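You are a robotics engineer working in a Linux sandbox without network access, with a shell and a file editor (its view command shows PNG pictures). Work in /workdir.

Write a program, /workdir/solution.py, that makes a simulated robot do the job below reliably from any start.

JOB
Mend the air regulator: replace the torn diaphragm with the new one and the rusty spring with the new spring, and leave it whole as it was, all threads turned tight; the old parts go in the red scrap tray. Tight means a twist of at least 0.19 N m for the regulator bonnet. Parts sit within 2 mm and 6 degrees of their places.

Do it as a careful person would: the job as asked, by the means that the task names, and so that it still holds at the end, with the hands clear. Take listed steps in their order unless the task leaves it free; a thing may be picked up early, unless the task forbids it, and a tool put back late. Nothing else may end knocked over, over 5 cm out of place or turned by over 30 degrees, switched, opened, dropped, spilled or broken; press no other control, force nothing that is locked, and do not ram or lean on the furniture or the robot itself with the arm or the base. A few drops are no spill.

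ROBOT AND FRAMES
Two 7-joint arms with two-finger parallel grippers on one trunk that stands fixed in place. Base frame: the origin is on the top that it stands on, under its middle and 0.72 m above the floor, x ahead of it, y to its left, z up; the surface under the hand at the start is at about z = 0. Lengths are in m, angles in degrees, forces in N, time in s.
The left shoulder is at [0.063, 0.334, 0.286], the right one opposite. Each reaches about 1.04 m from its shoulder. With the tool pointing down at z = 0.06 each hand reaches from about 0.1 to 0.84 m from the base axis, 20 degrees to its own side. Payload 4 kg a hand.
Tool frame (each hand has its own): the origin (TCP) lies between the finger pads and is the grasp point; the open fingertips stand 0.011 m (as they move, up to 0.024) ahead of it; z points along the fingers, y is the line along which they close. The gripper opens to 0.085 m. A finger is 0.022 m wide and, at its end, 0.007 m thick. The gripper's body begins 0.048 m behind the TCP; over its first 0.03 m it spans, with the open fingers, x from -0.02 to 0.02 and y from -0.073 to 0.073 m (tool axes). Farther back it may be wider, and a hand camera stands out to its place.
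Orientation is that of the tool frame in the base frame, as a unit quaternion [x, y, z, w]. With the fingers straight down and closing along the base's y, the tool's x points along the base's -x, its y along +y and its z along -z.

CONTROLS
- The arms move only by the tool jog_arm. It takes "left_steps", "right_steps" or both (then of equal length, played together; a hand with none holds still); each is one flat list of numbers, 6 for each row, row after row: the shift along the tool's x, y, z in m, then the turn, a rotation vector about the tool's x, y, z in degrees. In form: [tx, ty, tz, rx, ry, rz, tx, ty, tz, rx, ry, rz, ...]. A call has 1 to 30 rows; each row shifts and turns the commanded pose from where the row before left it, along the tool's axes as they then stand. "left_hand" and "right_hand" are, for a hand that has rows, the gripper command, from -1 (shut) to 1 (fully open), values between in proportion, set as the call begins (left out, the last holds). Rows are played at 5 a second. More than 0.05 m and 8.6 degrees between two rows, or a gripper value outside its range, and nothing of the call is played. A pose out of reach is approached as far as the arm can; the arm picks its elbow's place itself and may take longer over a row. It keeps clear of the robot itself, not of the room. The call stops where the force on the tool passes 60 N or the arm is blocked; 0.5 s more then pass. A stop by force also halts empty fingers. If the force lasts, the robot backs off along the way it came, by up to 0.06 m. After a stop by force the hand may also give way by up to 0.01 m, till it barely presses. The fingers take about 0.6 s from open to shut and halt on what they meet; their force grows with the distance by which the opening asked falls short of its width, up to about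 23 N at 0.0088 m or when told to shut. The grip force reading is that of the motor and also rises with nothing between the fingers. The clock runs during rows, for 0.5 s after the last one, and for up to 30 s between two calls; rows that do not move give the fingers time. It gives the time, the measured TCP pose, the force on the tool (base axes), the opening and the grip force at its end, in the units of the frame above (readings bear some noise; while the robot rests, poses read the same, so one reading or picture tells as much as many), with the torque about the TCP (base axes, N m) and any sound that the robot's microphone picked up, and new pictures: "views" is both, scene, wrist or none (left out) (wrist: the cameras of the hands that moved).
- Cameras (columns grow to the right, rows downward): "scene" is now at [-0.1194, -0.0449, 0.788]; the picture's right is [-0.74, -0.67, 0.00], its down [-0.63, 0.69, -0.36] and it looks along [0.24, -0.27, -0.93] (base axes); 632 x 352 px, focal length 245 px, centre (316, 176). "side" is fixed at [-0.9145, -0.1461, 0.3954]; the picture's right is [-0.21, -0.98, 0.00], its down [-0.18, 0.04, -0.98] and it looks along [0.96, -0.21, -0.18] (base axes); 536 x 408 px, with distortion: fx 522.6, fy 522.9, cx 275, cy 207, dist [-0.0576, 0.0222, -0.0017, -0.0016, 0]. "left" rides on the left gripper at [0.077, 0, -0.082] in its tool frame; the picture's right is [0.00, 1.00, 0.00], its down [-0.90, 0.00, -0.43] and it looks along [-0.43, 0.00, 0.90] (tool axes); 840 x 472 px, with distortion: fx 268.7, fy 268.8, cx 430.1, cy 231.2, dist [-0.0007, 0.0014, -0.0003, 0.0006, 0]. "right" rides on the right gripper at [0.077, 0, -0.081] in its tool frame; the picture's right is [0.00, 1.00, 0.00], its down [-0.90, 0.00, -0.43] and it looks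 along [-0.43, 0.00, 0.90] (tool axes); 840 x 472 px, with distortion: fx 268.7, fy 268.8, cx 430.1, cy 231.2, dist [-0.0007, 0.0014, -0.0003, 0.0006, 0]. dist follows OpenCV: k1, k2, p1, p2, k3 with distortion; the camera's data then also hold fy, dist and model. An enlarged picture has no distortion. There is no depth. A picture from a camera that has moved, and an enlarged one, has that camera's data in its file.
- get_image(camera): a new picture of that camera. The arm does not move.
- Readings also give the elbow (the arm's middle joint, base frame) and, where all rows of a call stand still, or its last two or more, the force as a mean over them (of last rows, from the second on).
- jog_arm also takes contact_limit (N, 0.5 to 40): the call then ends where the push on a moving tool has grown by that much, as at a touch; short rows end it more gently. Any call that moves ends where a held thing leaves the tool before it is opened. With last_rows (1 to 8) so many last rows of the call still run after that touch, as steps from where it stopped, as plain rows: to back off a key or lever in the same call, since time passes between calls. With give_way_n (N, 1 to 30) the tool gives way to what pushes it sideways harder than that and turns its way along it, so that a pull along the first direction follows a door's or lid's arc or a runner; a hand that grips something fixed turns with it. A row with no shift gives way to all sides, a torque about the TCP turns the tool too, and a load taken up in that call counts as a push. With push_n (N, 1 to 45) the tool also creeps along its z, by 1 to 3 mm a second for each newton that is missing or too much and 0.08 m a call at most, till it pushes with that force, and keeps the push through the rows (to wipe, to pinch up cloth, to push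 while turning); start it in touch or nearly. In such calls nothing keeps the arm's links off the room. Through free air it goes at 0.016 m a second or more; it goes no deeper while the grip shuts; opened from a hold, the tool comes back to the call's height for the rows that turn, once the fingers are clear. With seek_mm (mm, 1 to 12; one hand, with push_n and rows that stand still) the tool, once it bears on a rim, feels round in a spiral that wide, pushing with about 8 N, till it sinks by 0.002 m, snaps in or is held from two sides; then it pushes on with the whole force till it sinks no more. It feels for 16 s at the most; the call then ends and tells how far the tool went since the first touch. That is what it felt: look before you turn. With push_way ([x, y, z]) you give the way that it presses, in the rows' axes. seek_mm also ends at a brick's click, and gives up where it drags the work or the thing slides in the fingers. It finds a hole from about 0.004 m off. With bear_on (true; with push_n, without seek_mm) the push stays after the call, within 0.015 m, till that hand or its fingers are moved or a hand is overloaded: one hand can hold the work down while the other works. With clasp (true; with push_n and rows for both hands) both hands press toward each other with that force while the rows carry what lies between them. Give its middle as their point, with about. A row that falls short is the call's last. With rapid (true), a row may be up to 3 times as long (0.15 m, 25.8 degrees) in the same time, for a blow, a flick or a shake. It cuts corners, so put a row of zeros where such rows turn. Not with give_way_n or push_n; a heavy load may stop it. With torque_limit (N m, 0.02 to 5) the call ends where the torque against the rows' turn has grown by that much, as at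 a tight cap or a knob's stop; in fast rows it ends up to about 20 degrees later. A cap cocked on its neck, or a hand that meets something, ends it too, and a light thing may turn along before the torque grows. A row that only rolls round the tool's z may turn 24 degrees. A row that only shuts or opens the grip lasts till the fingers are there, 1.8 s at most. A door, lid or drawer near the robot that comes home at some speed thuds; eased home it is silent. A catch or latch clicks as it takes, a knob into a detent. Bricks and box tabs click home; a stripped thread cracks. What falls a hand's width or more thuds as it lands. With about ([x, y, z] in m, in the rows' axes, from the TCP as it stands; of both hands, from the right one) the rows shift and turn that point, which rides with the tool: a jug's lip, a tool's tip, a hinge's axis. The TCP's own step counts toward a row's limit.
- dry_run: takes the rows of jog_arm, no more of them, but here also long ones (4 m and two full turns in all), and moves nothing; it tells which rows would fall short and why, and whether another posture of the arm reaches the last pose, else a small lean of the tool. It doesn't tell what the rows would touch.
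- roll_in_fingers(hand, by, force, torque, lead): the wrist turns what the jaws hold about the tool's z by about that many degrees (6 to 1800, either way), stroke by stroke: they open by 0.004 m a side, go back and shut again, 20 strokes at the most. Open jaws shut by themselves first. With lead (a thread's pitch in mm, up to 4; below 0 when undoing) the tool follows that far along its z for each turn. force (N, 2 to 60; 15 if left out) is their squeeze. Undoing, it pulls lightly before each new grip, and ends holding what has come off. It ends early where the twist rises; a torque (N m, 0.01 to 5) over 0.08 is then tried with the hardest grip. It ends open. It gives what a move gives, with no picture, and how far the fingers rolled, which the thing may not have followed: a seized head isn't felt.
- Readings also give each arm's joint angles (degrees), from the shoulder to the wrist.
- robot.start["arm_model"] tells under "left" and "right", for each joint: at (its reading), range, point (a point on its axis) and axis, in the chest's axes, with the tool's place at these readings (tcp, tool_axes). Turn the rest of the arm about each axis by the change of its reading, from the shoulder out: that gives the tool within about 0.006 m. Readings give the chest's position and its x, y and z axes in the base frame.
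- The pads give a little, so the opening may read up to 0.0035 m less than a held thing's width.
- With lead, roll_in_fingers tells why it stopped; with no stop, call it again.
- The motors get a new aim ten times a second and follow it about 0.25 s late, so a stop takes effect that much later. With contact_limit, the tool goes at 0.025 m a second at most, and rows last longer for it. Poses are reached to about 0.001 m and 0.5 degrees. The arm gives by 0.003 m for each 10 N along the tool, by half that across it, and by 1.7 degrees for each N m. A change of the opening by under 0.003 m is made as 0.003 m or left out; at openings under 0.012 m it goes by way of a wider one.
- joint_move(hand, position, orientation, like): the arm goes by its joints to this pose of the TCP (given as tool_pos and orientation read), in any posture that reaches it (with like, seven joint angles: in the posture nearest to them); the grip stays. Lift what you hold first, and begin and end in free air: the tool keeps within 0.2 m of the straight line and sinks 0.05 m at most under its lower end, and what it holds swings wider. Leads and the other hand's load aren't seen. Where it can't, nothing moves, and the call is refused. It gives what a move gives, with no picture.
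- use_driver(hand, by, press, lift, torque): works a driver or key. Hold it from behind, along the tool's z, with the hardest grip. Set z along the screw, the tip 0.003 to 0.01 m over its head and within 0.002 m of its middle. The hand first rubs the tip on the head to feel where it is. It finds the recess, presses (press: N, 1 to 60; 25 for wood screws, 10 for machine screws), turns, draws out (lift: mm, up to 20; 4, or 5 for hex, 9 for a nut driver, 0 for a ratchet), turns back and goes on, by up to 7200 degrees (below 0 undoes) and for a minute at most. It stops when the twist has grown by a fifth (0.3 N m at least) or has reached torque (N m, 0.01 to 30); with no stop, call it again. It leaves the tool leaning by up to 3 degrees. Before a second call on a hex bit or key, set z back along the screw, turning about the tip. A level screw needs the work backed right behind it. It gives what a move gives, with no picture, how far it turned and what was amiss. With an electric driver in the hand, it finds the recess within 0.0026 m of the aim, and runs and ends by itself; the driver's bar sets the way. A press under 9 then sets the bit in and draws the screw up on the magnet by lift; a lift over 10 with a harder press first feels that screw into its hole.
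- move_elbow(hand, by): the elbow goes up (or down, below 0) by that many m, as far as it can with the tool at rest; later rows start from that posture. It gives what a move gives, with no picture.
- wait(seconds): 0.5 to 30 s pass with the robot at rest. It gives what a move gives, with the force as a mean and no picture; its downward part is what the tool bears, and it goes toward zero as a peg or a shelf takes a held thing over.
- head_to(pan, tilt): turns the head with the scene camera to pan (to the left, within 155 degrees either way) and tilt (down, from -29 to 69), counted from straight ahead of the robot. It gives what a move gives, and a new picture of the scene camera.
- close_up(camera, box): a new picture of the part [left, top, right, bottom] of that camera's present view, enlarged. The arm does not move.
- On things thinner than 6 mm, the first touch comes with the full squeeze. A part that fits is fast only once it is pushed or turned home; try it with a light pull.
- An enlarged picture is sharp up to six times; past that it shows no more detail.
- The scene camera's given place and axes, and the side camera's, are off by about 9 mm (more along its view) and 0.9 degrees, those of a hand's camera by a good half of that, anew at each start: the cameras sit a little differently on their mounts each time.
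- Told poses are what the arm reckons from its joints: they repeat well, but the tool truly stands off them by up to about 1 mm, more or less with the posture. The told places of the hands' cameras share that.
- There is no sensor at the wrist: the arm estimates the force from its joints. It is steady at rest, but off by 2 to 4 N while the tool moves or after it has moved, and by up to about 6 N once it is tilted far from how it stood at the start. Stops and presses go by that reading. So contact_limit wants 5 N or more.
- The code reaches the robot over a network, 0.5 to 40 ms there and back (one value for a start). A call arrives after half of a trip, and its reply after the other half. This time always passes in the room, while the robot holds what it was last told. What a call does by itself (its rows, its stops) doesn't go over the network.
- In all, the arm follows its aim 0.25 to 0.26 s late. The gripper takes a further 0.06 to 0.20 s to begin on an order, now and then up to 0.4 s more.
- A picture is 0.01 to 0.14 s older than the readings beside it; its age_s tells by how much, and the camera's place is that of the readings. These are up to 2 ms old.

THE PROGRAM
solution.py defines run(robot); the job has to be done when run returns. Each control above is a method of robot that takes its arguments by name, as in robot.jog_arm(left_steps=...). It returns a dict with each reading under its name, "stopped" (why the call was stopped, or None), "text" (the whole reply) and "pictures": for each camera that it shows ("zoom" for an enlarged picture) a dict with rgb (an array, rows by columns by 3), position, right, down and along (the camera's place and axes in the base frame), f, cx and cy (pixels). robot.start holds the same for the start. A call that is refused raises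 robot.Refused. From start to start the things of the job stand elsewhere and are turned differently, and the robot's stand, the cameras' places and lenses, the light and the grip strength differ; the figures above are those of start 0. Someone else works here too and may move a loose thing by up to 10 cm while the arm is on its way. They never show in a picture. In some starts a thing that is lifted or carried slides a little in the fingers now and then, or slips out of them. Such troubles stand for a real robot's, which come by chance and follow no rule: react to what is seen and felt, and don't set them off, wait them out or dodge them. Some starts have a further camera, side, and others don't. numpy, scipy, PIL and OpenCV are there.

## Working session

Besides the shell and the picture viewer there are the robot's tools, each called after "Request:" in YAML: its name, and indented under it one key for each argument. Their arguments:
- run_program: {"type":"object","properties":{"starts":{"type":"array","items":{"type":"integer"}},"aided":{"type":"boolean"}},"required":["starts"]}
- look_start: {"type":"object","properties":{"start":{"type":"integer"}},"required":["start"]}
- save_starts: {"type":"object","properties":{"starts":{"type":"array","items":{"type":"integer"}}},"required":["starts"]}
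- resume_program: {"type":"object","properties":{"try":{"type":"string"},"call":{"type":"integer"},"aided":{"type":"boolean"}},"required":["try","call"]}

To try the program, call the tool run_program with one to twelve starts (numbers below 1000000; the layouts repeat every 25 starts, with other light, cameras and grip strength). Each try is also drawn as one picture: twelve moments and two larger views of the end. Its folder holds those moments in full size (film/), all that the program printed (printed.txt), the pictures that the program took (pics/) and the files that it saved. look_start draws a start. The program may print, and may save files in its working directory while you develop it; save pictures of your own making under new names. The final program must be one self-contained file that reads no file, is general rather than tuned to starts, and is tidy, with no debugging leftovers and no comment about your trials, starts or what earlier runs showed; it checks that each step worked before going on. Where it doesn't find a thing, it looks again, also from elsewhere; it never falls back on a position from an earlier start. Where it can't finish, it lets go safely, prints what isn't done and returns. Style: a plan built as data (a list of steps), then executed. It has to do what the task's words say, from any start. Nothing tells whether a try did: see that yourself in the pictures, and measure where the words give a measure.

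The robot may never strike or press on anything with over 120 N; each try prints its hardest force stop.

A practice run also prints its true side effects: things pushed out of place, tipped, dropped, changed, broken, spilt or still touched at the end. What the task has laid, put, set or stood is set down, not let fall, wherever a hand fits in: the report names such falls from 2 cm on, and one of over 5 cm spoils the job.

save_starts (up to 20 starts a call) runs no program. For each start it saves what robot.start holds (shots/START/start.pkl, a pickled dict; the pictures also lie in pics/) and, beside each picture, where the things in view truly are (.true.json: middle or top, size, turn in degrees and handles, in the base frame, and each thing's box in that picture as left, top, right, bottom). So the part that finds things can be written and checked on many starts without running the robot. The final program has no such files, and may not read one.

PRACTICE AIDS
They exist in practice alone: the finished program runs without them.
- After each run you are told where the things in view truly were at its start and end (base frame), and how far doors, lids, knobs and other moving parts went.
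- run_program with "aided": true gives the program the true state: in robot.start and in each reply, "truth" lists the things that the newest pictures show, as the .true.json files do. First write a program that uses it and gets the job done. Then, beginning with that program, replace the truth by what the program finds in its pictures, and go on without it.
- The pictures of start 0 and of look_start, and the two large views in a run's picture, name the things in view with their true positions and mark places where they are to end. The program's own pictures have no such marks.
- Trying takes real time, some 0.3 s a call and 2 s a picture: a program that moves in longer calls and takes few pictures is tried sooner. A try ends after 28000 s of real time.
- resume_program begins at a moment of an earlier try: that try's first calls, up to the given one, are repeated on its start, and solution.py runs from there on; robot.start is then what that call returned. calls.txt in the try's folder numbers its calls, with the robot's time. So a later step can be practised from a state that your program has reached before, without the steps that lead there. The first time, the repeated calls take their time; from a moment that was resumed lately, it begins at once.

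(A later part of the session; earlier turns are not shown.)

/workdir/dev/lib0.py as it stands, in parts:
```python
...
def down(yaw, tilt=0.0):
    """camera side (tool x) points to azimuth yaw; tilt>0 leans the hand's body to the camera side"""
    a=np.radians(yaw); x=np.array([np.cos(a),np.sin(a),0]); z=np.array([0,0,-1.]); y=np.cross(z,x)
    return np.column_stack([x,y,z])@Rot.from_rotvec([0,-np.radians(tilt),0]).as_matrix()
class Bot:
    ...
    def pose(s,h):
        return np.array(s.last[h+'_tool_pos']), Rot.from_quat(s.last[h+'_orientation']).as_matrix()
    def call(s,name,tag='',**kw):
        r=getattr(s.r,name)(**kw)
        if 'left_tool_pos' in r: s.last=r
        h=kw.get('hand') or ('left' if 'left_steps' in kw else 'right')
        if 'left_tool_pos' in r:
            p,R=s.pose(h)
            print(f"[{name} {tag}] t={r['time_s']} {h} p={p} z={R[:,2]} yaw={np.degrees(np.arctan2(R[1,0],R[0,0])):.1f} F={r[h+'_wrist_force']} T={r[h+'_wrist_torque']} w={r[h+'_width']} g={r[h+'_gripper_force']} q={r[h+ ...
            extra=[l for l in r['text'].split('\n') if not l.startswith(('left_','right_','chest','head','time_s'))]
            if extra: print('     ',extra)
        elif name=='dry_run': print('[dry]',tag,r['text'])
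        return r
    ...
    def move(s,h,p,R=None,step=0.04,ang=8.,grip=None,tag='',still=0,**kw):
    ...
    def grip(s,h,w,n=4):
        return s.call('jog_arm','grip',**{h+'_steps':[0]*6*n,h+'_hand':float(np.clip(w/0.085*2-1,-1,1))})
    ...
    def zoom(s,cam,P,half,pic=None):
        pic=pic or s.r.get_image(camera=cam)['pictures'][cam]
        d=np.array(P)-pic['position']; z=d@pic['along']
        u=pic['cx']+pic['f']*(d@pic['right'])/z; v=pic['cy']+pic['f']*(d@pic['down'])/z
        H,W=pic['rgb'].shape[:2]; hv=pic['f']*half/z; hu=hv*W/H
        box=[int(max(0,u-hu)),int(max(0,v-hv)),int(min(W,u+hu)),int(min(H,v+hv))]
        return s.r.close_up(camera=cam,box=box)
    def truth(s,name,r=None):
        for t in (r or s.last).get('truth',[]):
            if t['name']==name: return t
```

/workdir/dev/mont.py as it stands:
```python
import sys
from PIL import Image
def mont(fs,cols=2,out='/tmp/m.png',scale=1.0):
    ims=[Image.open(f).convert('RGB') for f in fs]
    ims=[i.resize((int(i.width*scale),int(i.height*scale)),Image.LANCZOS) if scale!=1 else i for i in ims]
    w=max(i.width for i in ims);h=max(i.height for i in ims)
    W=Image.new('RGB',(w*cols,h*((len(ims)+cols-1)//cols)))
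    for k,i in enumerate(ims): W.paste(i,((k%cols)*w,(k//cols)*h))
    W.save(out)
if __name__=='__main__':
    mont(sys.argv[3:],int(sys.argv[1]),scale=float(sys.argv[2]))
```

View /tmp/m.png

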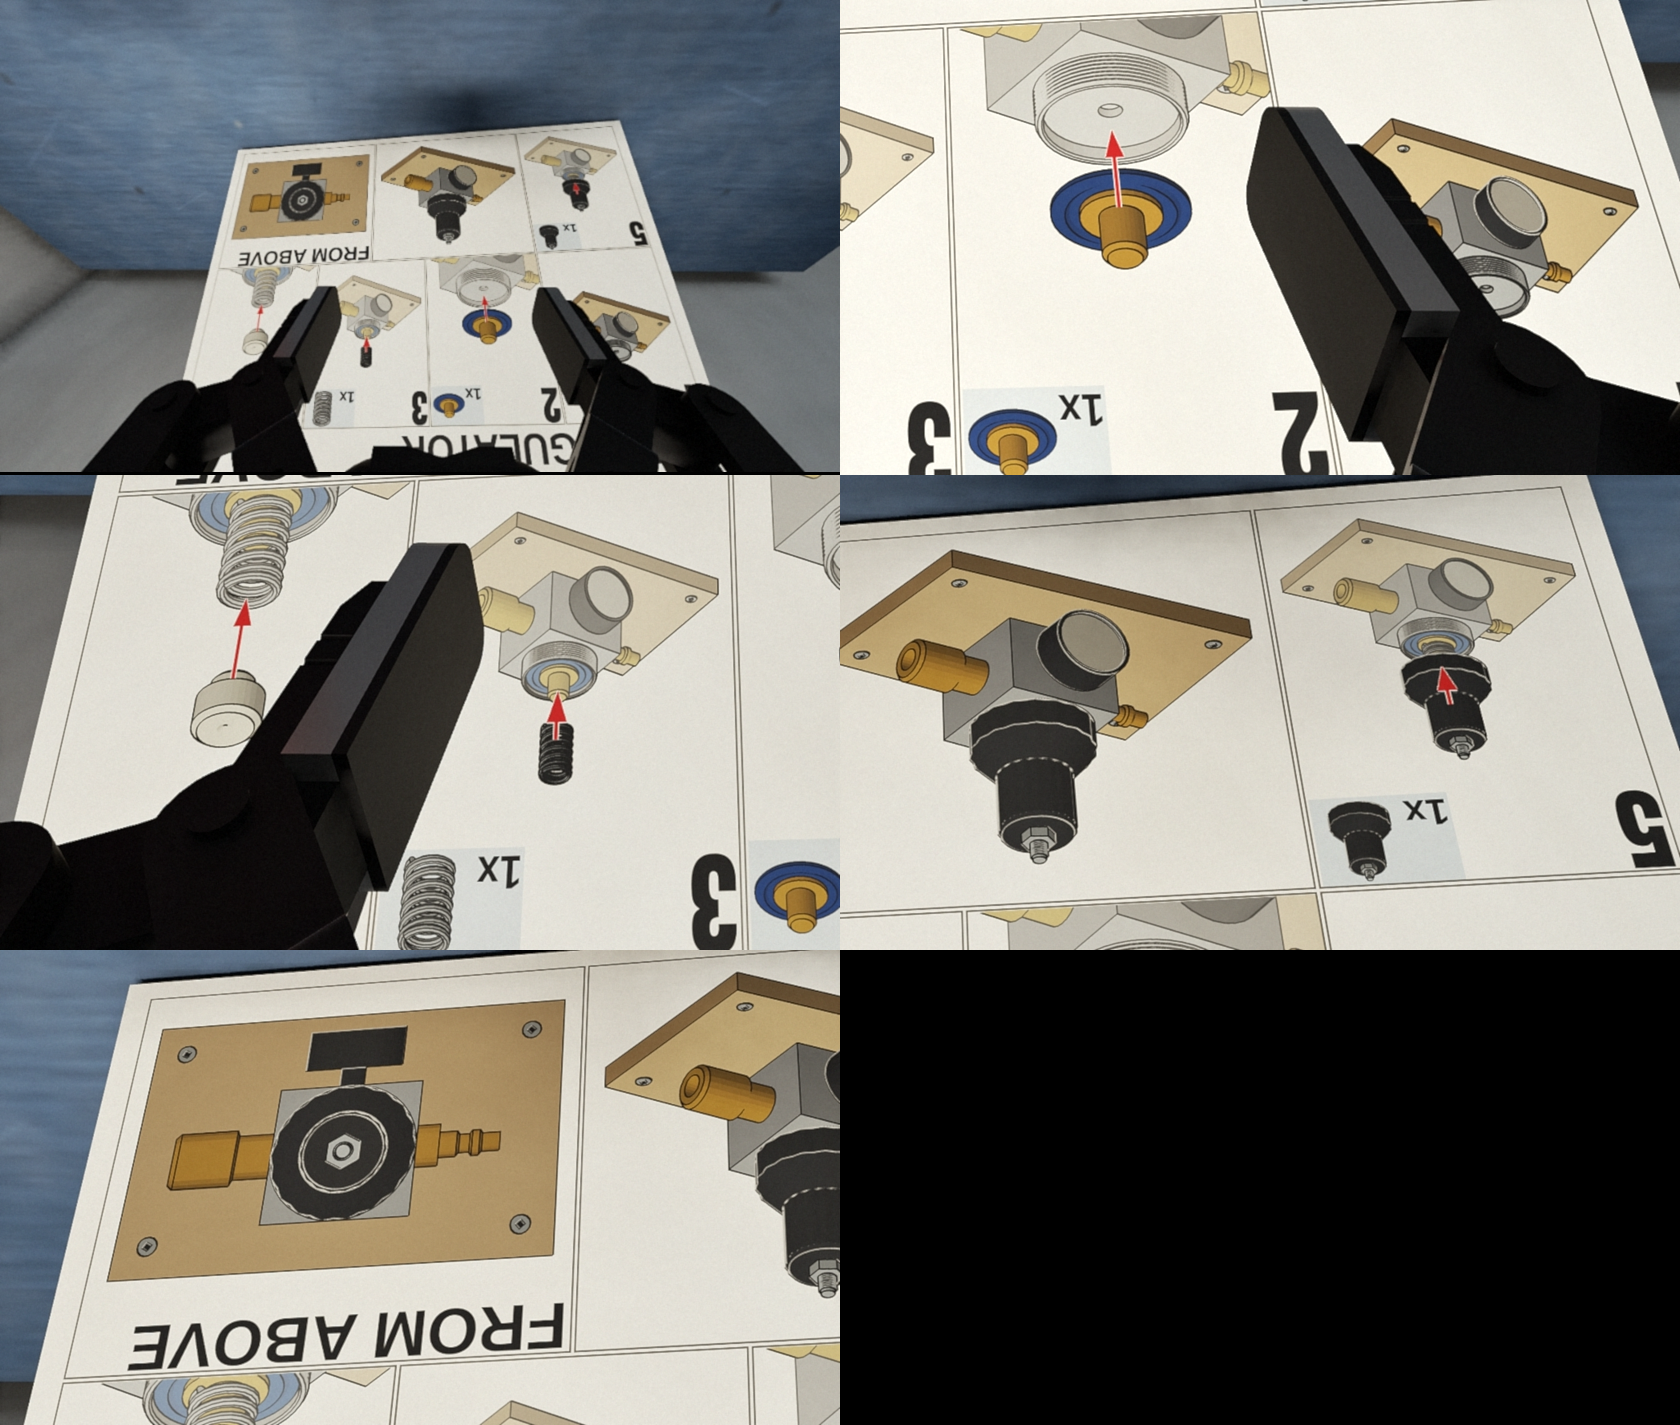

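```bash
cd /workdir; cat > dev/e2.py <<'EOF'
def run(robot):
    b=Bot(robot); h='right'
    B=b.truth('regulator bonnet'); p=np.array(B['centre']); p[2]=0
    D=np.array(b.truth('new diaphragm')['centre']); S=np.array(b.truth('new spring')['centre'])
    b.move(h,[0.2,0.1,0.30],down(-90))
    r=b.move(h,p+[0,0,0.18],down(-90),views='wrist')
    b.zoom(h,p+[0,0,0.09],0.05,r['pictures'][h])
    b.zoom(h,D,0.03,r['pictures'][h])
    b.zoom(h,S,0.03,r['pictures'][h])
    r=b.move(h,p+[0,-0.08,0.10],down(-90,40),views='wrist')
    b.zoom(h,p+[0,0,0.09],0.05,r['pictures'][h])
    b.move(h,p+[0,-0.06,0.18],down(-90))
    b.move(h,p+[0,0,0.18],down(-90),grip=0.2)
    r=b.move(h,p+[0,0,0.112],down(-90),step=0.02,views='wrist')
    b.grip(h,0)
    r=b.call('get_image',camera=h); print(b.truth('regulator bonnet',r))
    r=b.call('roll_in_fingers',hand=h,by=-360,lead=-1.5,force=20); print(r['text']); print(b.truth('regulator bonnet',r))
    r=b.call('get_image',camera=h); print(b.truth('regulator bonnet',r))
EOF
cat dev/lib0.py dev/e2.py > solution.py
```

```text
(no output)
```

Request:
run_program:
  starts: [3]
  aided: true

```text
start 3: the program ran to its end; ended at 60 s after 14 calls; force stops 0; side effects: none; picture: runs/005_start3/film.png
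truly, at the start (base frame, m): new diaphragm middle [0.094, 0.07, 0.009], turned 48.0 degrees; new spring middle [0.207, 0.083, 0.017], turned -87.0 degrees; regulator bonnet middle [0.12, 0.185, 0.094], turned -90.0 degrees; scrap top [0.177, -0.088, 0.004], turned -93.0 degrees; regulator leaflet middle [0.482, 0.164, 0.133], turned -85.0 degrees; red scrap tray middle [0.177, -0.088, 0.015], turned -93.0 degrees
truly, at the end (base frame, m): new diaphragm middle [0.094, 0.07, 0.009], turned 48.0 degrees; new spring middle [0.207, 0.083, 0.017], turned -87.0 degrees; regulator bonnet middle [0.12, 0.185, 0.096], turned -90.0 degrees; scrap top [0.177, -0.088, 0.004], turned -93.0 degrees; red scrap tray middle [0.177, -0.088, 0.015], turned -93.0 degrees; regulator leaflet middle [0.482, 0.164, 0.133], turned -85.0 degrees
.2, -89.9, 93.9, 61.3, 87.8, 135.7] stop=None
      ["right joints allow a turn about the tool's z of: [360.0, -50.0]"]
[jog_arm ] t=11.7 right p=[0.1211 0.1855 0.179 ] z=[ 0.     -0.0028 -1.    ] yaw=-90.0 F=[0.7, 0.4, 1.0] T=[0.07, 0.14, 0.17] w=0.0512 g=0.1 q=[48.2, 64.1, -86.9, 80.6, 63.8, 91.5, 141.5] stop=None
      ["right joints allow a turn about the tool's z of: [130.0, -40.0]"]
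[jog_arm ] t=13.0 right p=[0.1202 0.1848 0.1122] z=[ 0.0028 -0.     -1.    ] yaw=-90.1 F=[0.6, -0.1, 1.1] T=[0.18, 0.08, 0.07] w=0.0512 g=0.0 q=[47.8, 69.0, -83.3, 86.1, 68.7, 85.2, 138.2] stop=None
      ["right joints allow a turn about the tool's z of: [360.0, -40.0]"]
[jog_arm grip] t=14.7 right p=[0.1197 0.1843 0.112 ] z=[ 0.0014  0.0014 -1.    ] yaw=-90.1 F=[1.0, -0.2, 0.7] T=[0.21, 0.3, 0.23] w=0.0347 g=24.0 q=[47.8, 69.0, -83.3, 86.1, 68.6, 85.1, 138.1] stop=None
      ["right joints allow a turn about the tool's z of: [360.0, -40.0]"]
{'name': 'regulator bonnet', 'centre': [0.12, 0.185, 0.094], 'size': [0.058, 0.058, 0.074], 'yaw': -90.0, 'tilt': 0, 'foot_top_z': [0.057, 0.131]}
[roll_in_fingers ] t=59.6 right p=[0.1197 0.1843 0.1143] z=[-0.0014  0.0043 -1.    ] yaw=-90.6 F=[1.1, 0.3, -0.3] T=[0.09, 0.3, -0.01] w=0.0524 g=0.1 q=[49.3, 60.4, -70.8, 86.4, 58.2, 74.9, 143.0] stop=None
      ['fingers rolled: -360.0', 'strokes: 4']
time_s: 59.6
left_tool_pos: [0.4286, 0.5757, 0.33]
left_orientation: [0.0, 1.0, 0.0, 0.0]
left_wrist_force: [-0.1, -0.7, -0.1]
left_mean force: [-0.2, -0.51, 0.02]
left_wrist_torque: [0.1, -0.05, 0.0]
left_width: 0.0851
left_gripper_force: 0.1
left_joint angles: [-16.6, 18.8, 24.9, 80.8, -7.8, 82.2, -138.6]
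left_elbow: [0.191, 0.375, 0.6831]
right_tool_pos: [0.1197, 0.1843, 0.1143]
right_orientation: [-0.703, 0.711, 0.002, 0.001]
right_wrist_force: [1.1, 0.3, -0.3]
right_mean force: [1.03, 0.32, -0.25]
right_wrist_torque: [0.09, 0.3, -0.01]
right_width: 0.0524
right_gripper_force: 0.1
right_joint angles: [49.3, 60.4, -70.8, 86.4, 58.2, 74.9, 143.0]
right_elbow: [0.304, -0.061, 0.4991]
chest position: [0.0001, -0.0001, 0.2856]
chest axes: [[1.0, 0.0, 0.0], [0.0, 1.0, 0.0], [0.0, 0.0, 1.0]]
head pan, tilt: [22.5, 68.8]
fingers rolled: -360.0
strokes: 4
{'name': 'regulator bonnet', 'centre': [0.12, 0.185, 0.096], 'size': [0.058, 0.058, 0.074], 'yaw': -90.0, 'tilt': 0, 'foot_top_z': [0.059, 0.133]}
{'name': 'regulator bonnet', 'centre': [0.12, 0.185, 0.096], 'size': [0.058, 0.058, 0.074], 'yaw': -90.0, 'tilt': 0, 'foot_top_z': [0.059, 0.133]}
```

```bash
cd /workdir; grep -v joints runs/005_start3/printed.txt | head -6; ls runs/005_start3/pics; python3 dev/mont.py 2 1 runs/005_start3/pics/00[1-8]*.png
```

```text
[jog_arm ] t=3.0 right p=[0.2005 0.1    0.2994] z=[ 0.0028 -0.     -1.    ] yaw=-90.2 F=[1.5, 1.5, -0.8] T=[0.02, 0.31, 0.03] w=0.0851 g=0.0 q=[37.3, 30.6, -57.6, 81.5, 25.8, 81.9, 175.1] stop=None
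[jog_arm ] t=4.5 right p=[0.1184 0.1844 0.1808] z=[ 0.     -0.0057 -1.    ] yaw=-89.8 F=[1.6, 0.1, -0.4] T=[0.2, 0.44, -0.01] w=0.0851 g=0.0 q=[55.5, 45.5, -53.2, 80.9, 36.8, 72.1, 158.5] stop=None
[jog_arm ] t=7.3 right p=[0.1196 0.1062 0.1004] z=[-0.0012  0.6431 -0.7658] yaw=-90.4 F=[2.3, 2.0, 2.0] T=[-0.22, 0.3, 0.12] w=0.0851 g=0.0 q=[34.5, 48.2, -60.3, 142.3, 140.5, 44.1, 62.6] stop=None
[jog_arm ] t=10.8 right p=[0.1193 0.1242 0.1795] z=[-0.0014  0.0042 -1.    ] yaw=-89.7 F=[0.9, -0.1, 0.4] T=[0.22, 0.19, 0.09] w=0.0851 g=0.1 q=[41.2, 61.2, -89.9, 93.9, 61.3, 87.8, 135.7] stop=None
[jog_arm ] t=11.7 right p=[0.1211 0.1855 0.179 ] z=[ 0.     -0.0028 -1.    ] yaw=-90.0 F=[0.7, 0.4, 1.0] T=[0.07, 0.14, 0.17] w=0.0512 g=0.1 q=[48.2, 64.1, -86.9, 80.6, 63.8, 91.5, 141.5] stop=None
[jog_arm ] t=13.0 right p=[0.1202 0.1848 0.1122] z=[ 0.0028 -0.     -1.    ] yaw=-90.1 F=[0.6, -0.1, 1.1] T=[0.18, 0.08, 0.07] w=0.0512 g=0.0 q=[47.8, 69.0, -83.3, 86.1, 68.7, 85.2, 138.2] stop=None
000_left.json
000_left.png
000_right.json
000_right.png
000_scene.json
000_scene.png
000_side.json
000_side.png
002_right.json
002_right.png
003_zoom.json
003_zoom.png
004_zoom.json
004_zoom.png
005_zoom.json
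005_zoom.png
006_right.json
006_right.png
008_zoom.json
008_zoom.png
011_right.json
011_right.png
014_right.json
014_right.png
017_right.json
017_right.png
```

View /tmp/m.png

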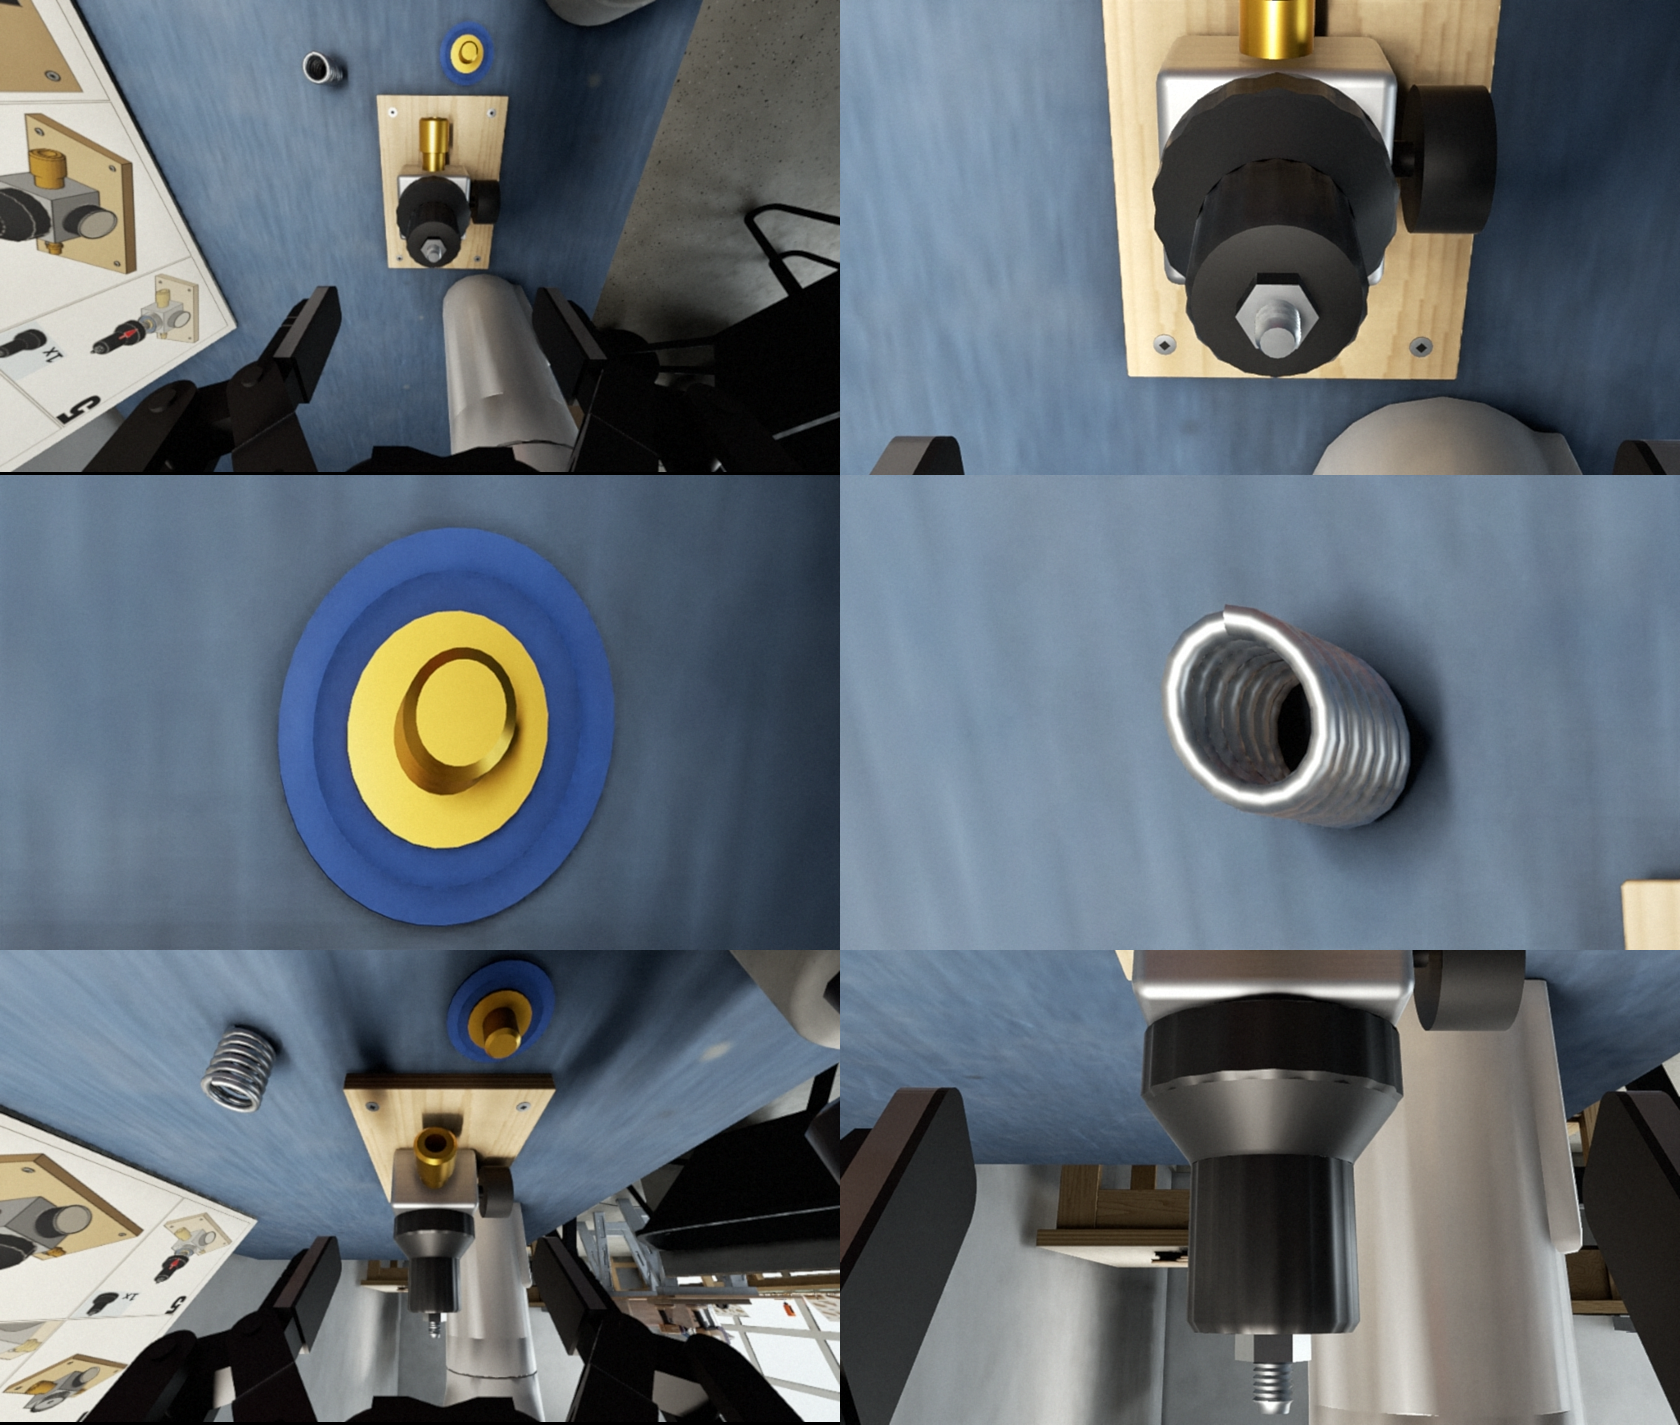

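```bash
cd /workdir; cat runs/005_start3/calls.txt | tail -4; cat > dev/e3.py <<'EOF'
def run(robot):
    b=Bot(robot); h='right'
    p=np.array([0.12,0.185,0])
    t=time.time()
    r=b.call('roll_in_fingers',hand=h,by=-1800,lead=-2,force=20); print(b.truth('regulator bonnet',r))
    print('real',time.time()-t)
    r=b.call('get_image',camera=h); print(r['truth'])
    q,R=b.pose(h)
    r=b.move(h,q+[0,0,0.01],step=0.002,contact_limit=8); print(r['truth'])
    if r['stopped']: return
    r=b.move(h,q+[0,0,0.07],step=0.01,views='wrist'); print(r['truth'])
    b.zoom(h,p+[0,0,0.09],0.05,r['pictures'][h])
    b.zoom('side',p+[0,0,0.11],0.09)
    r=b.zoom('scene',p+[0,0,0.09],0.09); print(r['truth'])
EOF
cat dev/lib0.py dev/e3.py > solution.py
```

```text
11 14.7 s jog_arm
12 14.7 s get_image
13 59.6 s roll_in_fingers
14 59.6 s get_image
```

Request:
resume_program:
  try: "005_start3"
  call: 13
  aided: true

```text
start 3: the program ran to its end; ended at 134 s after 9 calls; force stops 0; side effects: none; picture: runs/006_start3/film.png
truly, at the start (base frame, m): new diaphragm middle [0.094, 0.07, 0.009], turned 48.0 degrees; new spring middle [0.207, 0.083, 0.017], turned -87.0 degrees; regulator bonnet middle [0.12, 0.185, 0.094], turned -90.0 degrees; scrap top [0.177, -0.088, 0.004], turned -93.0 degrees; regulator leaflet middle [0.482, 0.164, 0.133], turned -85.0 degrees; red scrap tray middle [0.177, -0.088, 0.015], turned -93.0 degrees
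truly, at the end (base frame, m): new diaphragm middle [0.094, 0.07, 0.009], turned 48.0 degrees; new spring middle [0.207, 0.083, 0.017], turned -87.0 degrees; regulator bonnet middle [0.12, 0.185, 0.099], turned -70.0 degrees; scrap top [0.177, -0.088, 0.004], turned -93.0 degrees; red scrap tray middle [0.177, -0.088, 0.015], turned -93.0 degrees; regulator leaflet middle [0.482, 0.164, 0.133], turned -85.0 degrees
e': [0.022, 0.022, 0.034], 'yaw': -87.0, 'tilt': 0, 'foot_top_z': [0.0, 0.034]}, {'name': 'regulator bonnet', 'centre': [0.12, 0.185, 0.099], 'size': [0.058, 0.058, 0.074], 'yaw': -70.0, 'tilt': 0, 'foot_top_z': [0.062, 0.136]}, {'name': 'scrap', 'top': [0.177, -0.088, 0.004], 'size': [0.124, 0.164], 'yaw': -93.0}, {'name': 'red scrap tray', 'centre': [0.177, -0.088, 0.015], 'size': [0.13, 0.17, 0.03], 'yaw': -93.0, 'tilt': 0, 'foot_top_z': [0.0, 0.03]}, {'name': 'regulator leaflet', 'centre': [0.482, 0.164, 0.133], 'size': [0.42, 0.193, 0.265], 'yaw': -85.0, 'tilt': 0, 'foot_top_z': [0.0, 0.265]}]
[jog_arm ] t=134.2 right p=[0.1202 0.1849 0.1898] z=[-0.0002 -0.0072 -1.    ] yaw=-70.6 F=[-0.2, 1.1, 1.0] T=[-0.01, 0.11, -0.09] w=0.0524 g=0.0 q=[50.6, 52.2, -68.9, 79.7, 48.3, 80.5, 170.2] stop=None
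      ["right joints allow a turn about the tool's z of: [150.0, -10.0]"]
[{'name': 'new diaphragm', 'centre': [0.094, 0.07, 0.009], 'size': [0.044, 0.044, 0.018], 'yaw': 48.0, 'tilt': 0, 'foot_top_z': [0.0, 0.018]}, {'name': 'new spring', 'centre': [0.207, 0.083, 0.017], 'size': [0.022, 0.022, 0.034], 'yaw': -87.0, 'tilt': 0, 'foot_top_z': [0.0, 0.034]}, {'name': 'regulator bonnet', 'centre': [0.12, 0.185, 0.099], 'size': [0.058, 0.058, 0.074], 'yaw': -70.0, 'tilt': 0, 'foot_top_z': [0.062, 0.136]}, {'name': 'scrap', 'top': [0.177, -0.088, 0.004], 'size': [0.124, 0.164], 'yaw': -93.0}, {'name': 'red scrap tray', 'centre': [0.177, -0.088, 0.015], 'size': [0.13, 0.17, 0.03], 'yaw': -93.0, 'tilt': 0, 'foot_top_z': [0.0, 0.03]}, {'name': 'regulator leaflet', 'centre': [0.482, 0.164, 0.133], 'size': [0.42, 0.193, 0.265], 'yaw': -85.0, 'tilt': 0, 'foot_top_z': [0.0, 0.265]}]
[{'name': 'new diaphragm', 'centre': [0.094, 0.07, 0.009], 'size': [0.044, 0.044, 0.018], 'yaw': 48.0, 'tilt': 0, 'foot_top_z': [0.0, 0.018]}, {'name': 'new spring', 'centre': [0.207, 0.083, 0.017], 'size': [0.022, 0.022, 0.034], 'yaw': -87.0, 'tilt': 0, 'foot_top_z': [0.0, 0.034]}, {'name': 'regulator bonnet', 'centre': [0.12, 0.185, 0.099], 'size': [0.058, 0.058, 0.074], 'yaw': -70.0, 'tilt': 0, 'foot_top_z': [0.062, 0.136]}, {'name': 'scrap', 'top': [0.177, -0.088, 0.004], 'size': [0.124, 0.164], 'yaw': -93.0}, {'name': 'red scrap tray', 'centre': [0.177, -0.088, 0.015], 'size': [0.13, 0.17, 0.03], 'yaw': -93.0, 'tilt': 0, 'foot_top_z': [0.0, 0.03]}, {'name': 'regulator leaflet', 'centre': [0.482, 0.164, 0.133], 'size': [0.42, 0.193, 0.265], 'yaw': -85.0, 'tilt': 0, 'foot_top_z': [0.0, 0.265]}]
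```

```bash
cd /workdir; cut -c1-330 runs/006_start3/printed.txt | grep -v "^\[{"; ls runs/006_start3/pics; cat runs/006_start3/calls.txt | tail -12
```

```text
[roll_in_fingers ] t=130.6 right p=[0.1197 0.1848 0.119 ] z=[-0.0002 -0.0072 -1.    ] yaw=-70.5 F=[1.4, 1.1, 0.9] T=[-0.04, 0.22, 0.08] w=0.0524 g=0.1 q=[51.1, 57.3, -65.6, 85.2, 53.2, 72.8, 166.4] stop=None
      ['fingers rolled: -740.0', 'strokes: 5']
{'name': 'regulator bonnet', 'centre': [0.12, 0.185, 0.099], 'size': [0.058, 0.058, 0.074], 'yaw': -70.0, 'tilt': 0, 'foot_top_z': [0.062, 0.136]}
real 125.42203521728516
[jog_arm ] t=132.3 right p=[0.1189 0.185  0.1289] z=[-0.0002 -0.0072 -1.    ] yaw=-70.5 F=[1.6, 1.1, 0.4] T=[-0.01, 0.37, -0.02] w=0.0524 g=0.0 q=[51.0, 56.5, -66.1, 84.5, 52.5, 73.9, 166.8] stop=None
      ["right joints allow a turn about the tool's z of: [160.0, -10.0]"]
[jog_arm ] t=134.2 right p=[0.1202 0.1849 0.1898] z=[-0.0002 -0.0072 -1.    ] yaw=-70.6 F=[-0.2, 1.1, 1.0] T=[-0.01, 0.11, -0.09] w=0.0524 g=0.0 q=[50.6, 52.2, -68.9, 79.7, 48.3, 80.5, 170.2] stop=None
      ["right joints allow a turn about the tool's z of: [150.0, -10.0]"]
020_right.json
020_right.png
022_right.json
022_right.png
023_zoom.json
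023_zoom.png
024_side.json
024_side.png
025_zoom.json
025_zoom.png
026_scene.json
026_scene.png
027_zoom.json
027_zoom.png
11 14.7 s jog_arm
12 14.7 s get_image
13 59.6 s roll_in_fingers
14 130.6 s roll_in_fingers
15 130.6 s get_image
16 132.3 s jog_arm
17 134.2 s jog_arm
18 134.2 s close_up
19 134.2 s get_image
20 134.2 s close_up
21 134.2 s get_image
22 134.2 s close_up
```

```bash
cd /workdir; cat > dev/e3.py <<'EOF'
def brief(r):
    return [(t['name'][:14],t.get('centre'),t['yaw'],t.get('tilt'),t['size']) for t in r['truth'] if 'leaf' not in t['name'] and 'scrap' not in t['name']]
def run(robot):
    b=Bot(robot); h='right'
    p=np.array([0.12,0.185,0])
    b.move(h,p+[0,0,0.117],down(-80))
    for k in range(6):
        t=time.time()
        q,R=b.pose(h)
        b.call('jog_arm',right_steps=[0,0,0,0,0,24]*5)
        b.move(h,p+[0,0,0.117+k*0.0005],down(-200))
        b.grip(h,0,1)
        r=b.call('jog_arm',right_steps=[0,0,-0.0001,0,0,-24]*5)
        print(brief(r)[2])
        r=b.call('jog_arm',right_steps=[0,0,-0.001,0,0,0]*3+[0]*18)
        print(brief(r)[2])
        print('real',time.time()-t)
        if r['right_wrist_force'][2]>-3: break
        r=b.call('jog_arm',right_steps=[0,0,0.001,0,0,0]*3)
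        b.grip(h,0.046,1)
    q,R=b.pose(h)
    r=b.move(h,q+[0,0,0.01],step=0.002,contact_limit=8)
    if r['stopped']: return
    r=b.move(h,q+[0,0,0.07],step=0.01,views='wrist'); print(brief(r))
    b.zoom(h,p+[0,0,0.09],0.05,r['pictures'][h])
    b.zoom('side',p+[0,0,0.11],0.09)
    r=b.zoom('scene',p+[0,0,0.09],0.09); print(brief(r))
EOF
sed -i "s/if not l.startswith(('left_','right_','chest','head','time_s'))\]/if not l.startswith(('left_','right_','chest','head','time_s')) and 'joints allow' not in l]/" dev/lib0.py
cat dev/lib0.py dev/e3.py > solution.py
```

```text
(no output)
```

Request:
resume_program:
  try: "006_start3"
  call: 14
  aided: true

```text
start 3: the program ran to its end; ended at 152 s after 20 calls; force stops 0; side effects: rg bonnet is still touched; picture: runs/007_start3/film.png
truly, at the start (base frame, m): new diaphragm middle [0.094, 0.07, 0.009], turned 48.0 degrees; new spring middle [0.207, 0.083, 0.017], turned -87.0 degrees; regulator bonnet middle [0.12, 0.185, 0.094], turned -90.0 degrees; scrap top [0.177, -0.088, 0.004], turned -93.0 degrees; regulator leaflet middle [0.482, 0.164, 0.133], turned -85.0 degrees; red scrap tray middle [0.177, -0.088, 0.015], turned -93.0 degrees
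truly, at the end (base frame, m): new diaphragm middle [0.094, 0.07, 0.009], turned 48.0 degrees; new spring middle [0.207, 0.083, 0.017], turned -87.0 degrees; spring button middle [0.12, 0.185, 0.103], turned -90.0 degrees; regulator bonnet middle [0.121, 0.184, 0.17], turned -66.0 degrees; torn diaphragm middle [0.12, 0.185, 0.072], turned -90.0 degrees; rusty spring middle [0.12, 0.185, 0.084], turned -90.0 degrees; scrap top [0.177, -0.088, 0.004], turned -93.0 degrees; red scrap tray middle [0.177, -0.088, 0.015], turned -93.0 degrees; regulator leaflet middle [0.482, 0.164, 0.133], turned -85.0 degrees
1, 0.7] T=[-0.15, 0.41, -0.05] w=0.0465 g=0.0 q=[51.4, 55.7, -63.5, 86.2, 52.1, 70.3, 157.1] stop=None
[jog_arm ] t=143.0 right p=[0.1202 0.1854 0.1177] z=[-0.0036  0.0027 -1.    ] yaw=159.9 F=[0.1, 0.8, -0.5] T=[0.04, 0.22, 0.12] w=0.0465 g=0.0 q=[95.7, 39.9, 21.0, 87.8, -16.4, 55.3, 90.0] stop=None
[jog_arm ] t=143.8 right p=[0.1207 0.1849 0.1172] z=[ 0.0023  0.0016 -1.    ] yaw=160.1 F=[1.8, 0.1, -0.7] T=[0.13, 0.4, 0.07] w=0.0465 g=0.0 q=[95.8, 39.8, 20.9, 88.0, -16.0, 55.0, 89.9] stop=None
[jog_arm grip] t=145.3 right p=[0.12   0.1846 0.1172] z=[ 0.0046  0.0033 -1.    ] yaw=160.2 F=[0.9, 1.0, 0.5] T=[-0.03, 0.32, 0.09] w=0.0339 g=23.7 q=[96.0, 39.7, 20.8, 88.2, -15.8, 54.8, 89.8] stop=None
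[jog_arm ] t=147.2 right p=[0.1197 0.1848 0.1183] z=[ 0.0028  0.0002 -1.    ] yaw=-80.2 F=[-0.8, 0.1, 0.2] T=[-0.12, 0.65, -0.45] w=0.0339 g=20.8 q=[51.4, 56.0, -63.6, 85.8, 51.9, 70.9, 157.4] stop=None
('regulator bonn', [0.12, 0.185, 0.099], -67.0, 0, [0.058, 0.058, 0.074])
[jog_arm ] t=148.9 right p=[0.1202 0.1842 0.1205] z=[ 0.0072 -0.0008 -1.    ] yaw=-79.7 F=[-0.1, -0.1, -0.2] T=[0.05, 0.04, -0.02] w=0.0339 g=21.1 q=[51.5, 55.7, -63.6, 85.8, 51.8, 71.2, 157.9] stop=None
('regulator bonn', [0.121, 0.184, 0.101], -66.0, 1, [0.058, 0.058, 0.074])
real 15.507349252700806
[jog_arm ] t=150.6 right p=[0.1204 0.185  0.131 ] z=[ 0.0056  0.0005 -1.    ] yaw=-79.7 F=[0.6, 1.2, -2.1] T=[0.02, 0.09, 0.05] w=0.0339 g=20.7 q=[51.4, 55.0, -64.1, 84.9, 51.0, 72.4, 158.6] stop=None
[jog_arm ] t=152.3 right p=[0.12   0.1841 0.1903] z=[ 0.0056  0.0005 -1.    ] yaw=-79.7 F=[0.6, -0.1, -0.2] T=[0.18, 0.15, -0.11] w=0.0339 g=20.8 q=[51.0, 50.8, -66.8, 80.3, 46.9, 78.9, 161.7] stop=None
[('new diaphragm', [0.094, 0.07, 0.009], 48.0, 0, [0.044, 0.044, 0.018]), ('new spring', [0.207, 0.083, 0.017], -87.0, 0, [0.022, 0.022, 0.034]), ('regulator bonn', [0.121, 0.184, 0.17], -66.0, 1, [0.058, 0.058, 0.074]), ('torn diaphragm', [0.12, 0.185, 0.072], -90.0, 0, [0.044, 0.044, 0.018]), ('rusty spring', [0.12, 0.185, 0.084], -90.0, 0, [0.022, 0.022, 0.034])]
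[('new diaphragm', [0.094, 0.07, 0.009], 48.0, 0, [0.044, 0.044, 0.018]), ('new spring', [0.207, 0.083, 0.017], -87.0, 0, [0.022, 0.022, 0.034]), ('spring button', [0.12, 0.185, 0.103], -90.0, 0, [0.022, 0.022, 0.016]), ('regulator bonn', [0.121, 0.184, 0.17], -66.0, 1, [0.058, 0.058, 0.074]), ('torn diaphragm', [0.12, 0.185, 0.072], -90.0, 0, [0.044, 0.044, 0.018]), ('rusty spring', [0.12, 0.185, 0.084], -90.0, 0, [0.022, 0.022, 0.034])]
```

```bash
cd /workdir; d=$(ls -d runs/* | tail -1); cut -c1-330 $d/printed.txt; ls $d/pics
```

```text
[jog_arm ] t=131.6 right p=[0.1199 0.1851 0.1173] z=[-0.0041 -0.0018 -1.    ] yaw=-80.0 F=[1.0, 0.4, 1.0] T=[-0.05, 0.39, 0.02] w=0.0524 g=0.0 q=[51.3, 56.3, -63.7, 85.6, 51.9, 71.1, 157.9] stop=None
[jog_arm ] t=133.5 right p=[0.1195 0.1851 0.1173] z=[-0.0023 -0.0016 -1.    ] yaw=159.9 F=[1.4, 0.4, 1.0] T=[0.14, 0.34, 0.15] w=0.0524 g=0.1 q=[95.8, 39.9, 21.0, 87.7, -16.4, 55.4, 90.0] stop=None
[jog_arm ] t=134.2 right p=[0.1199 0.1851 0.1173] z=[-0.0023 -0.0016 -1.    ] yaw=160.3 F=[1.3, 0.4, 0.8] T=[0.19, 0.3, 0.12] w=0.0524 g=0.0 q=[95.7, 39.9, 20.8, 87.7, -16.1, 55.4, 90.2] stop=None
[jog_arm grip] t=135.1 right p=[0.1194 0.1846 0.1172] z=[ 0.0043  0.0013 -1.    ] yaw=160.2 F=[-1.6, -1.5, 1.8] T=[0.22, 0.23, 0.04] w=0.0344 g=23.7 q=[96.0, 39.8, 20.9, 88.0, -15.9, 55.1, 89.9] stop=None
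[jog_arm ] t=137.0 right p=[0.1195 0.1856 0.1187] z=[ 0.0034  0.0102 -0.9999] yaw=-80.3 F=[-2.3, -0.3, 1.2] T=[0.02, 0.24, -0.41] w=0.0339 g=23.6 q=[51.3, 55.8, -63.6, 86.2, 52.2, 70.4, 157.0] stop=None
('regulator bonn', [0.12, 0.185, 0.099], -67.0, 0, [0.058, 0.058, 0.074])
[jog_arm ] t=138.7 right p=[0.1195 0.1856 0.1187] z=[ 0.0034  0.0102 -0.9999] yaw=-80.2 F=[-1.4, 1.6, -3.4] T=[0.16, 0.33, -0.52] w=0.0339 g=24.2 q=[51.3, 55.8, -63.6, 86.2, 52.2, 70.4, 157.1] stop=None
('regulator bonn', [0.12, 0.185, 0.099], -67.0, 0, [0.058, 0.058, 0.074])
real 13.328276634216309
[jog_arm ] t=139.8 right p=[0.1195 0.1856 0.1187] z=[ 0.0034  0.0102 -0.9999] yaw=-80.2 F=[-2.6, -0.4, 0.4] T=[0.13, 0.3, -0.52] w=0.0339 g=23.7 q=[51.3, 55.8, -63.6, 86.2, 52.2, 70.5, 157.1] stop=None
[jog_arm grip] t=141.1 right p=[0.1196 0.1857 0.1188] z=[ 0.0034  0.0102 -0.9999] yaw=-80.2 F=[1.8, 1.1, 0.7] T=[-0.15, 0.41, -0.05] w=0.0465 g=0.0 q=[51.4, 55.7, -63.5, 86.2, 52.1, 70.3, 157.1] stop=None
[jog_arm ] t=143.0 right p=[0.1202 0.1854 0.1177] z=[-0.0036  0.0027 -1.    ] yaw=159.9 F=[0.1, 0.8, -0.5] T=[0.04, 0.22, 0.12] w=0.0465 g=0.0 q=[95.7, 39.9, 21.0, 87.8, -16.4, 55.3, 90.0] stop=None
[jog_arm ] t=143.8 right p=[0.1207 0.1849 0.1172] z=[ 0.0023  0.0016 -1.    ] yaw=160.1 F=[1.8, 0.1, -0.7] T=[0.13, 0.4, 0.07] w=0.0465 g=0.0 q=[95.8, 39.8, 20.9, 88.0, -16.0, 55.0, 89.9] stop=None
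[jog_arm grip] t=145.3 right p=[0.12   0.1846 0.1172] z=[ 0.0046  0.0033 -1.    ] yaw=160.2 F=[0.9, 1.0, 0.5] T=[-0.03, 0.32, 0.09] w=0.0339 g=23.7 q=[96.0, 39.7, 20.8, 88.2, -15.8, 54.8, 89.8] stop=None
[jog_arm ] t=147.2 right p=[0.1197 0.1848 0.1183] z=[ 0.0028  0.0002 -1.    ] yaw=-80.2 F=[-0.8, 0.1, 0.2] T=[-0.12, 0.65, -0.45] w=0.0339 g=20.8 q=[51.4, 56.0, -63.6, 85.8, 51.9, 70.9, 157.4] stop=None
('regulator bonn', [0.12, 0.185, 0.099], -67.0, 0, [0.058, 0.058, 0.074])
[jog_arm ] t=148.9 right p=[0.1202 0.1842 0.1205] z=[ 0.0072 -0.0008 -1.    ] yaw=-79.7 F=[-0.1, -0.1, -0.2] T=[0.05, 0.04, -0.02] w=0.0339 g=21.1 q=[51.5, 55.7, -63.6, 85.8, 51.8, 71.2, 157.9] stop=None
('regulator bonn', [0.121, 0.184, 0.101], -66.0, 1, [0.058, 0.058, 0.074])
real 15.507349252700806
[jog_arm ] t=150.6 right p=[0.1204 0.185  0.131 ] z=[ 0.0056  0.0005 -1.    ] yaw=-79.7 F=[0.6, 1.2, -2.1] T=[0.02, 0.09, 0.05] w=0.0339 g=20.7 q=[51.4, 55.0, -64.1, 84.9, 51.0, 72.4, 158.6] stop=None
[jog_arm ] t=152.3 right p=[0.12   0.1841 0.1903] z=[ 0.0056  0.0005 -1.    ] yaw=-79.7 F=[0.6, -0.1, -0.2] T=[0.18, 0.15, -0.11] w=0.0339 g=20.8 q=[51.0, 50.8, -66.8, 80.3, 46.9, 78.9, 161.7] stop=None
[('new diaphragm', [0.094, 0.07, 0.009], 48.0, 0, [0.044, 0.044, 0.018]), ('new spring', [0.207, 0.083, 0.017], -87.0, 0, [0.022, 0.022, 0.034]), ('regulator bonn', [0.121, 0.184, 0.17], -66.0, 1, [0.058, 0.058, 0.074]), ('torn diaphragm', [0.12, 0.185, 0.072], -90.0, 0, [0.044, 0.044, 0.018]), ('rusty spring', [0.12, 0.185, 0.0
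[('new diaphragm', [0.094, 0.07, 0.009], 48.0, 0, [0.044, 0.044, 0.018]), ('new spring', [0.207, 0.083, 0.017], -87.0, 0, [0.022, 0.022, 0.034]), ('spring button', [0.12, 0.185, 0.103], -90.0, 0, [0.022, 0.022, 0.016]), ('regulator bonn', [0.121, 0.184, 0.17], -66.0, 1, [0.058, 0.058, 0.074]), ('torn diaphragm', [0.12, 0.185, 0.
037_right.json
037_right.png
038_zoom.json
038_zoom.png
039_side.json
039_side.png
040_zoom.json
040_zoom.png
041_scene.json
041_scene.png
042_zoom.json
042_zoom.png
```

```bash
cd /workdir; python3 dev/mont.py 2 1 runs/007_start3/pics/0{37,38,40,42}*.png
```

```text
(no output)
```

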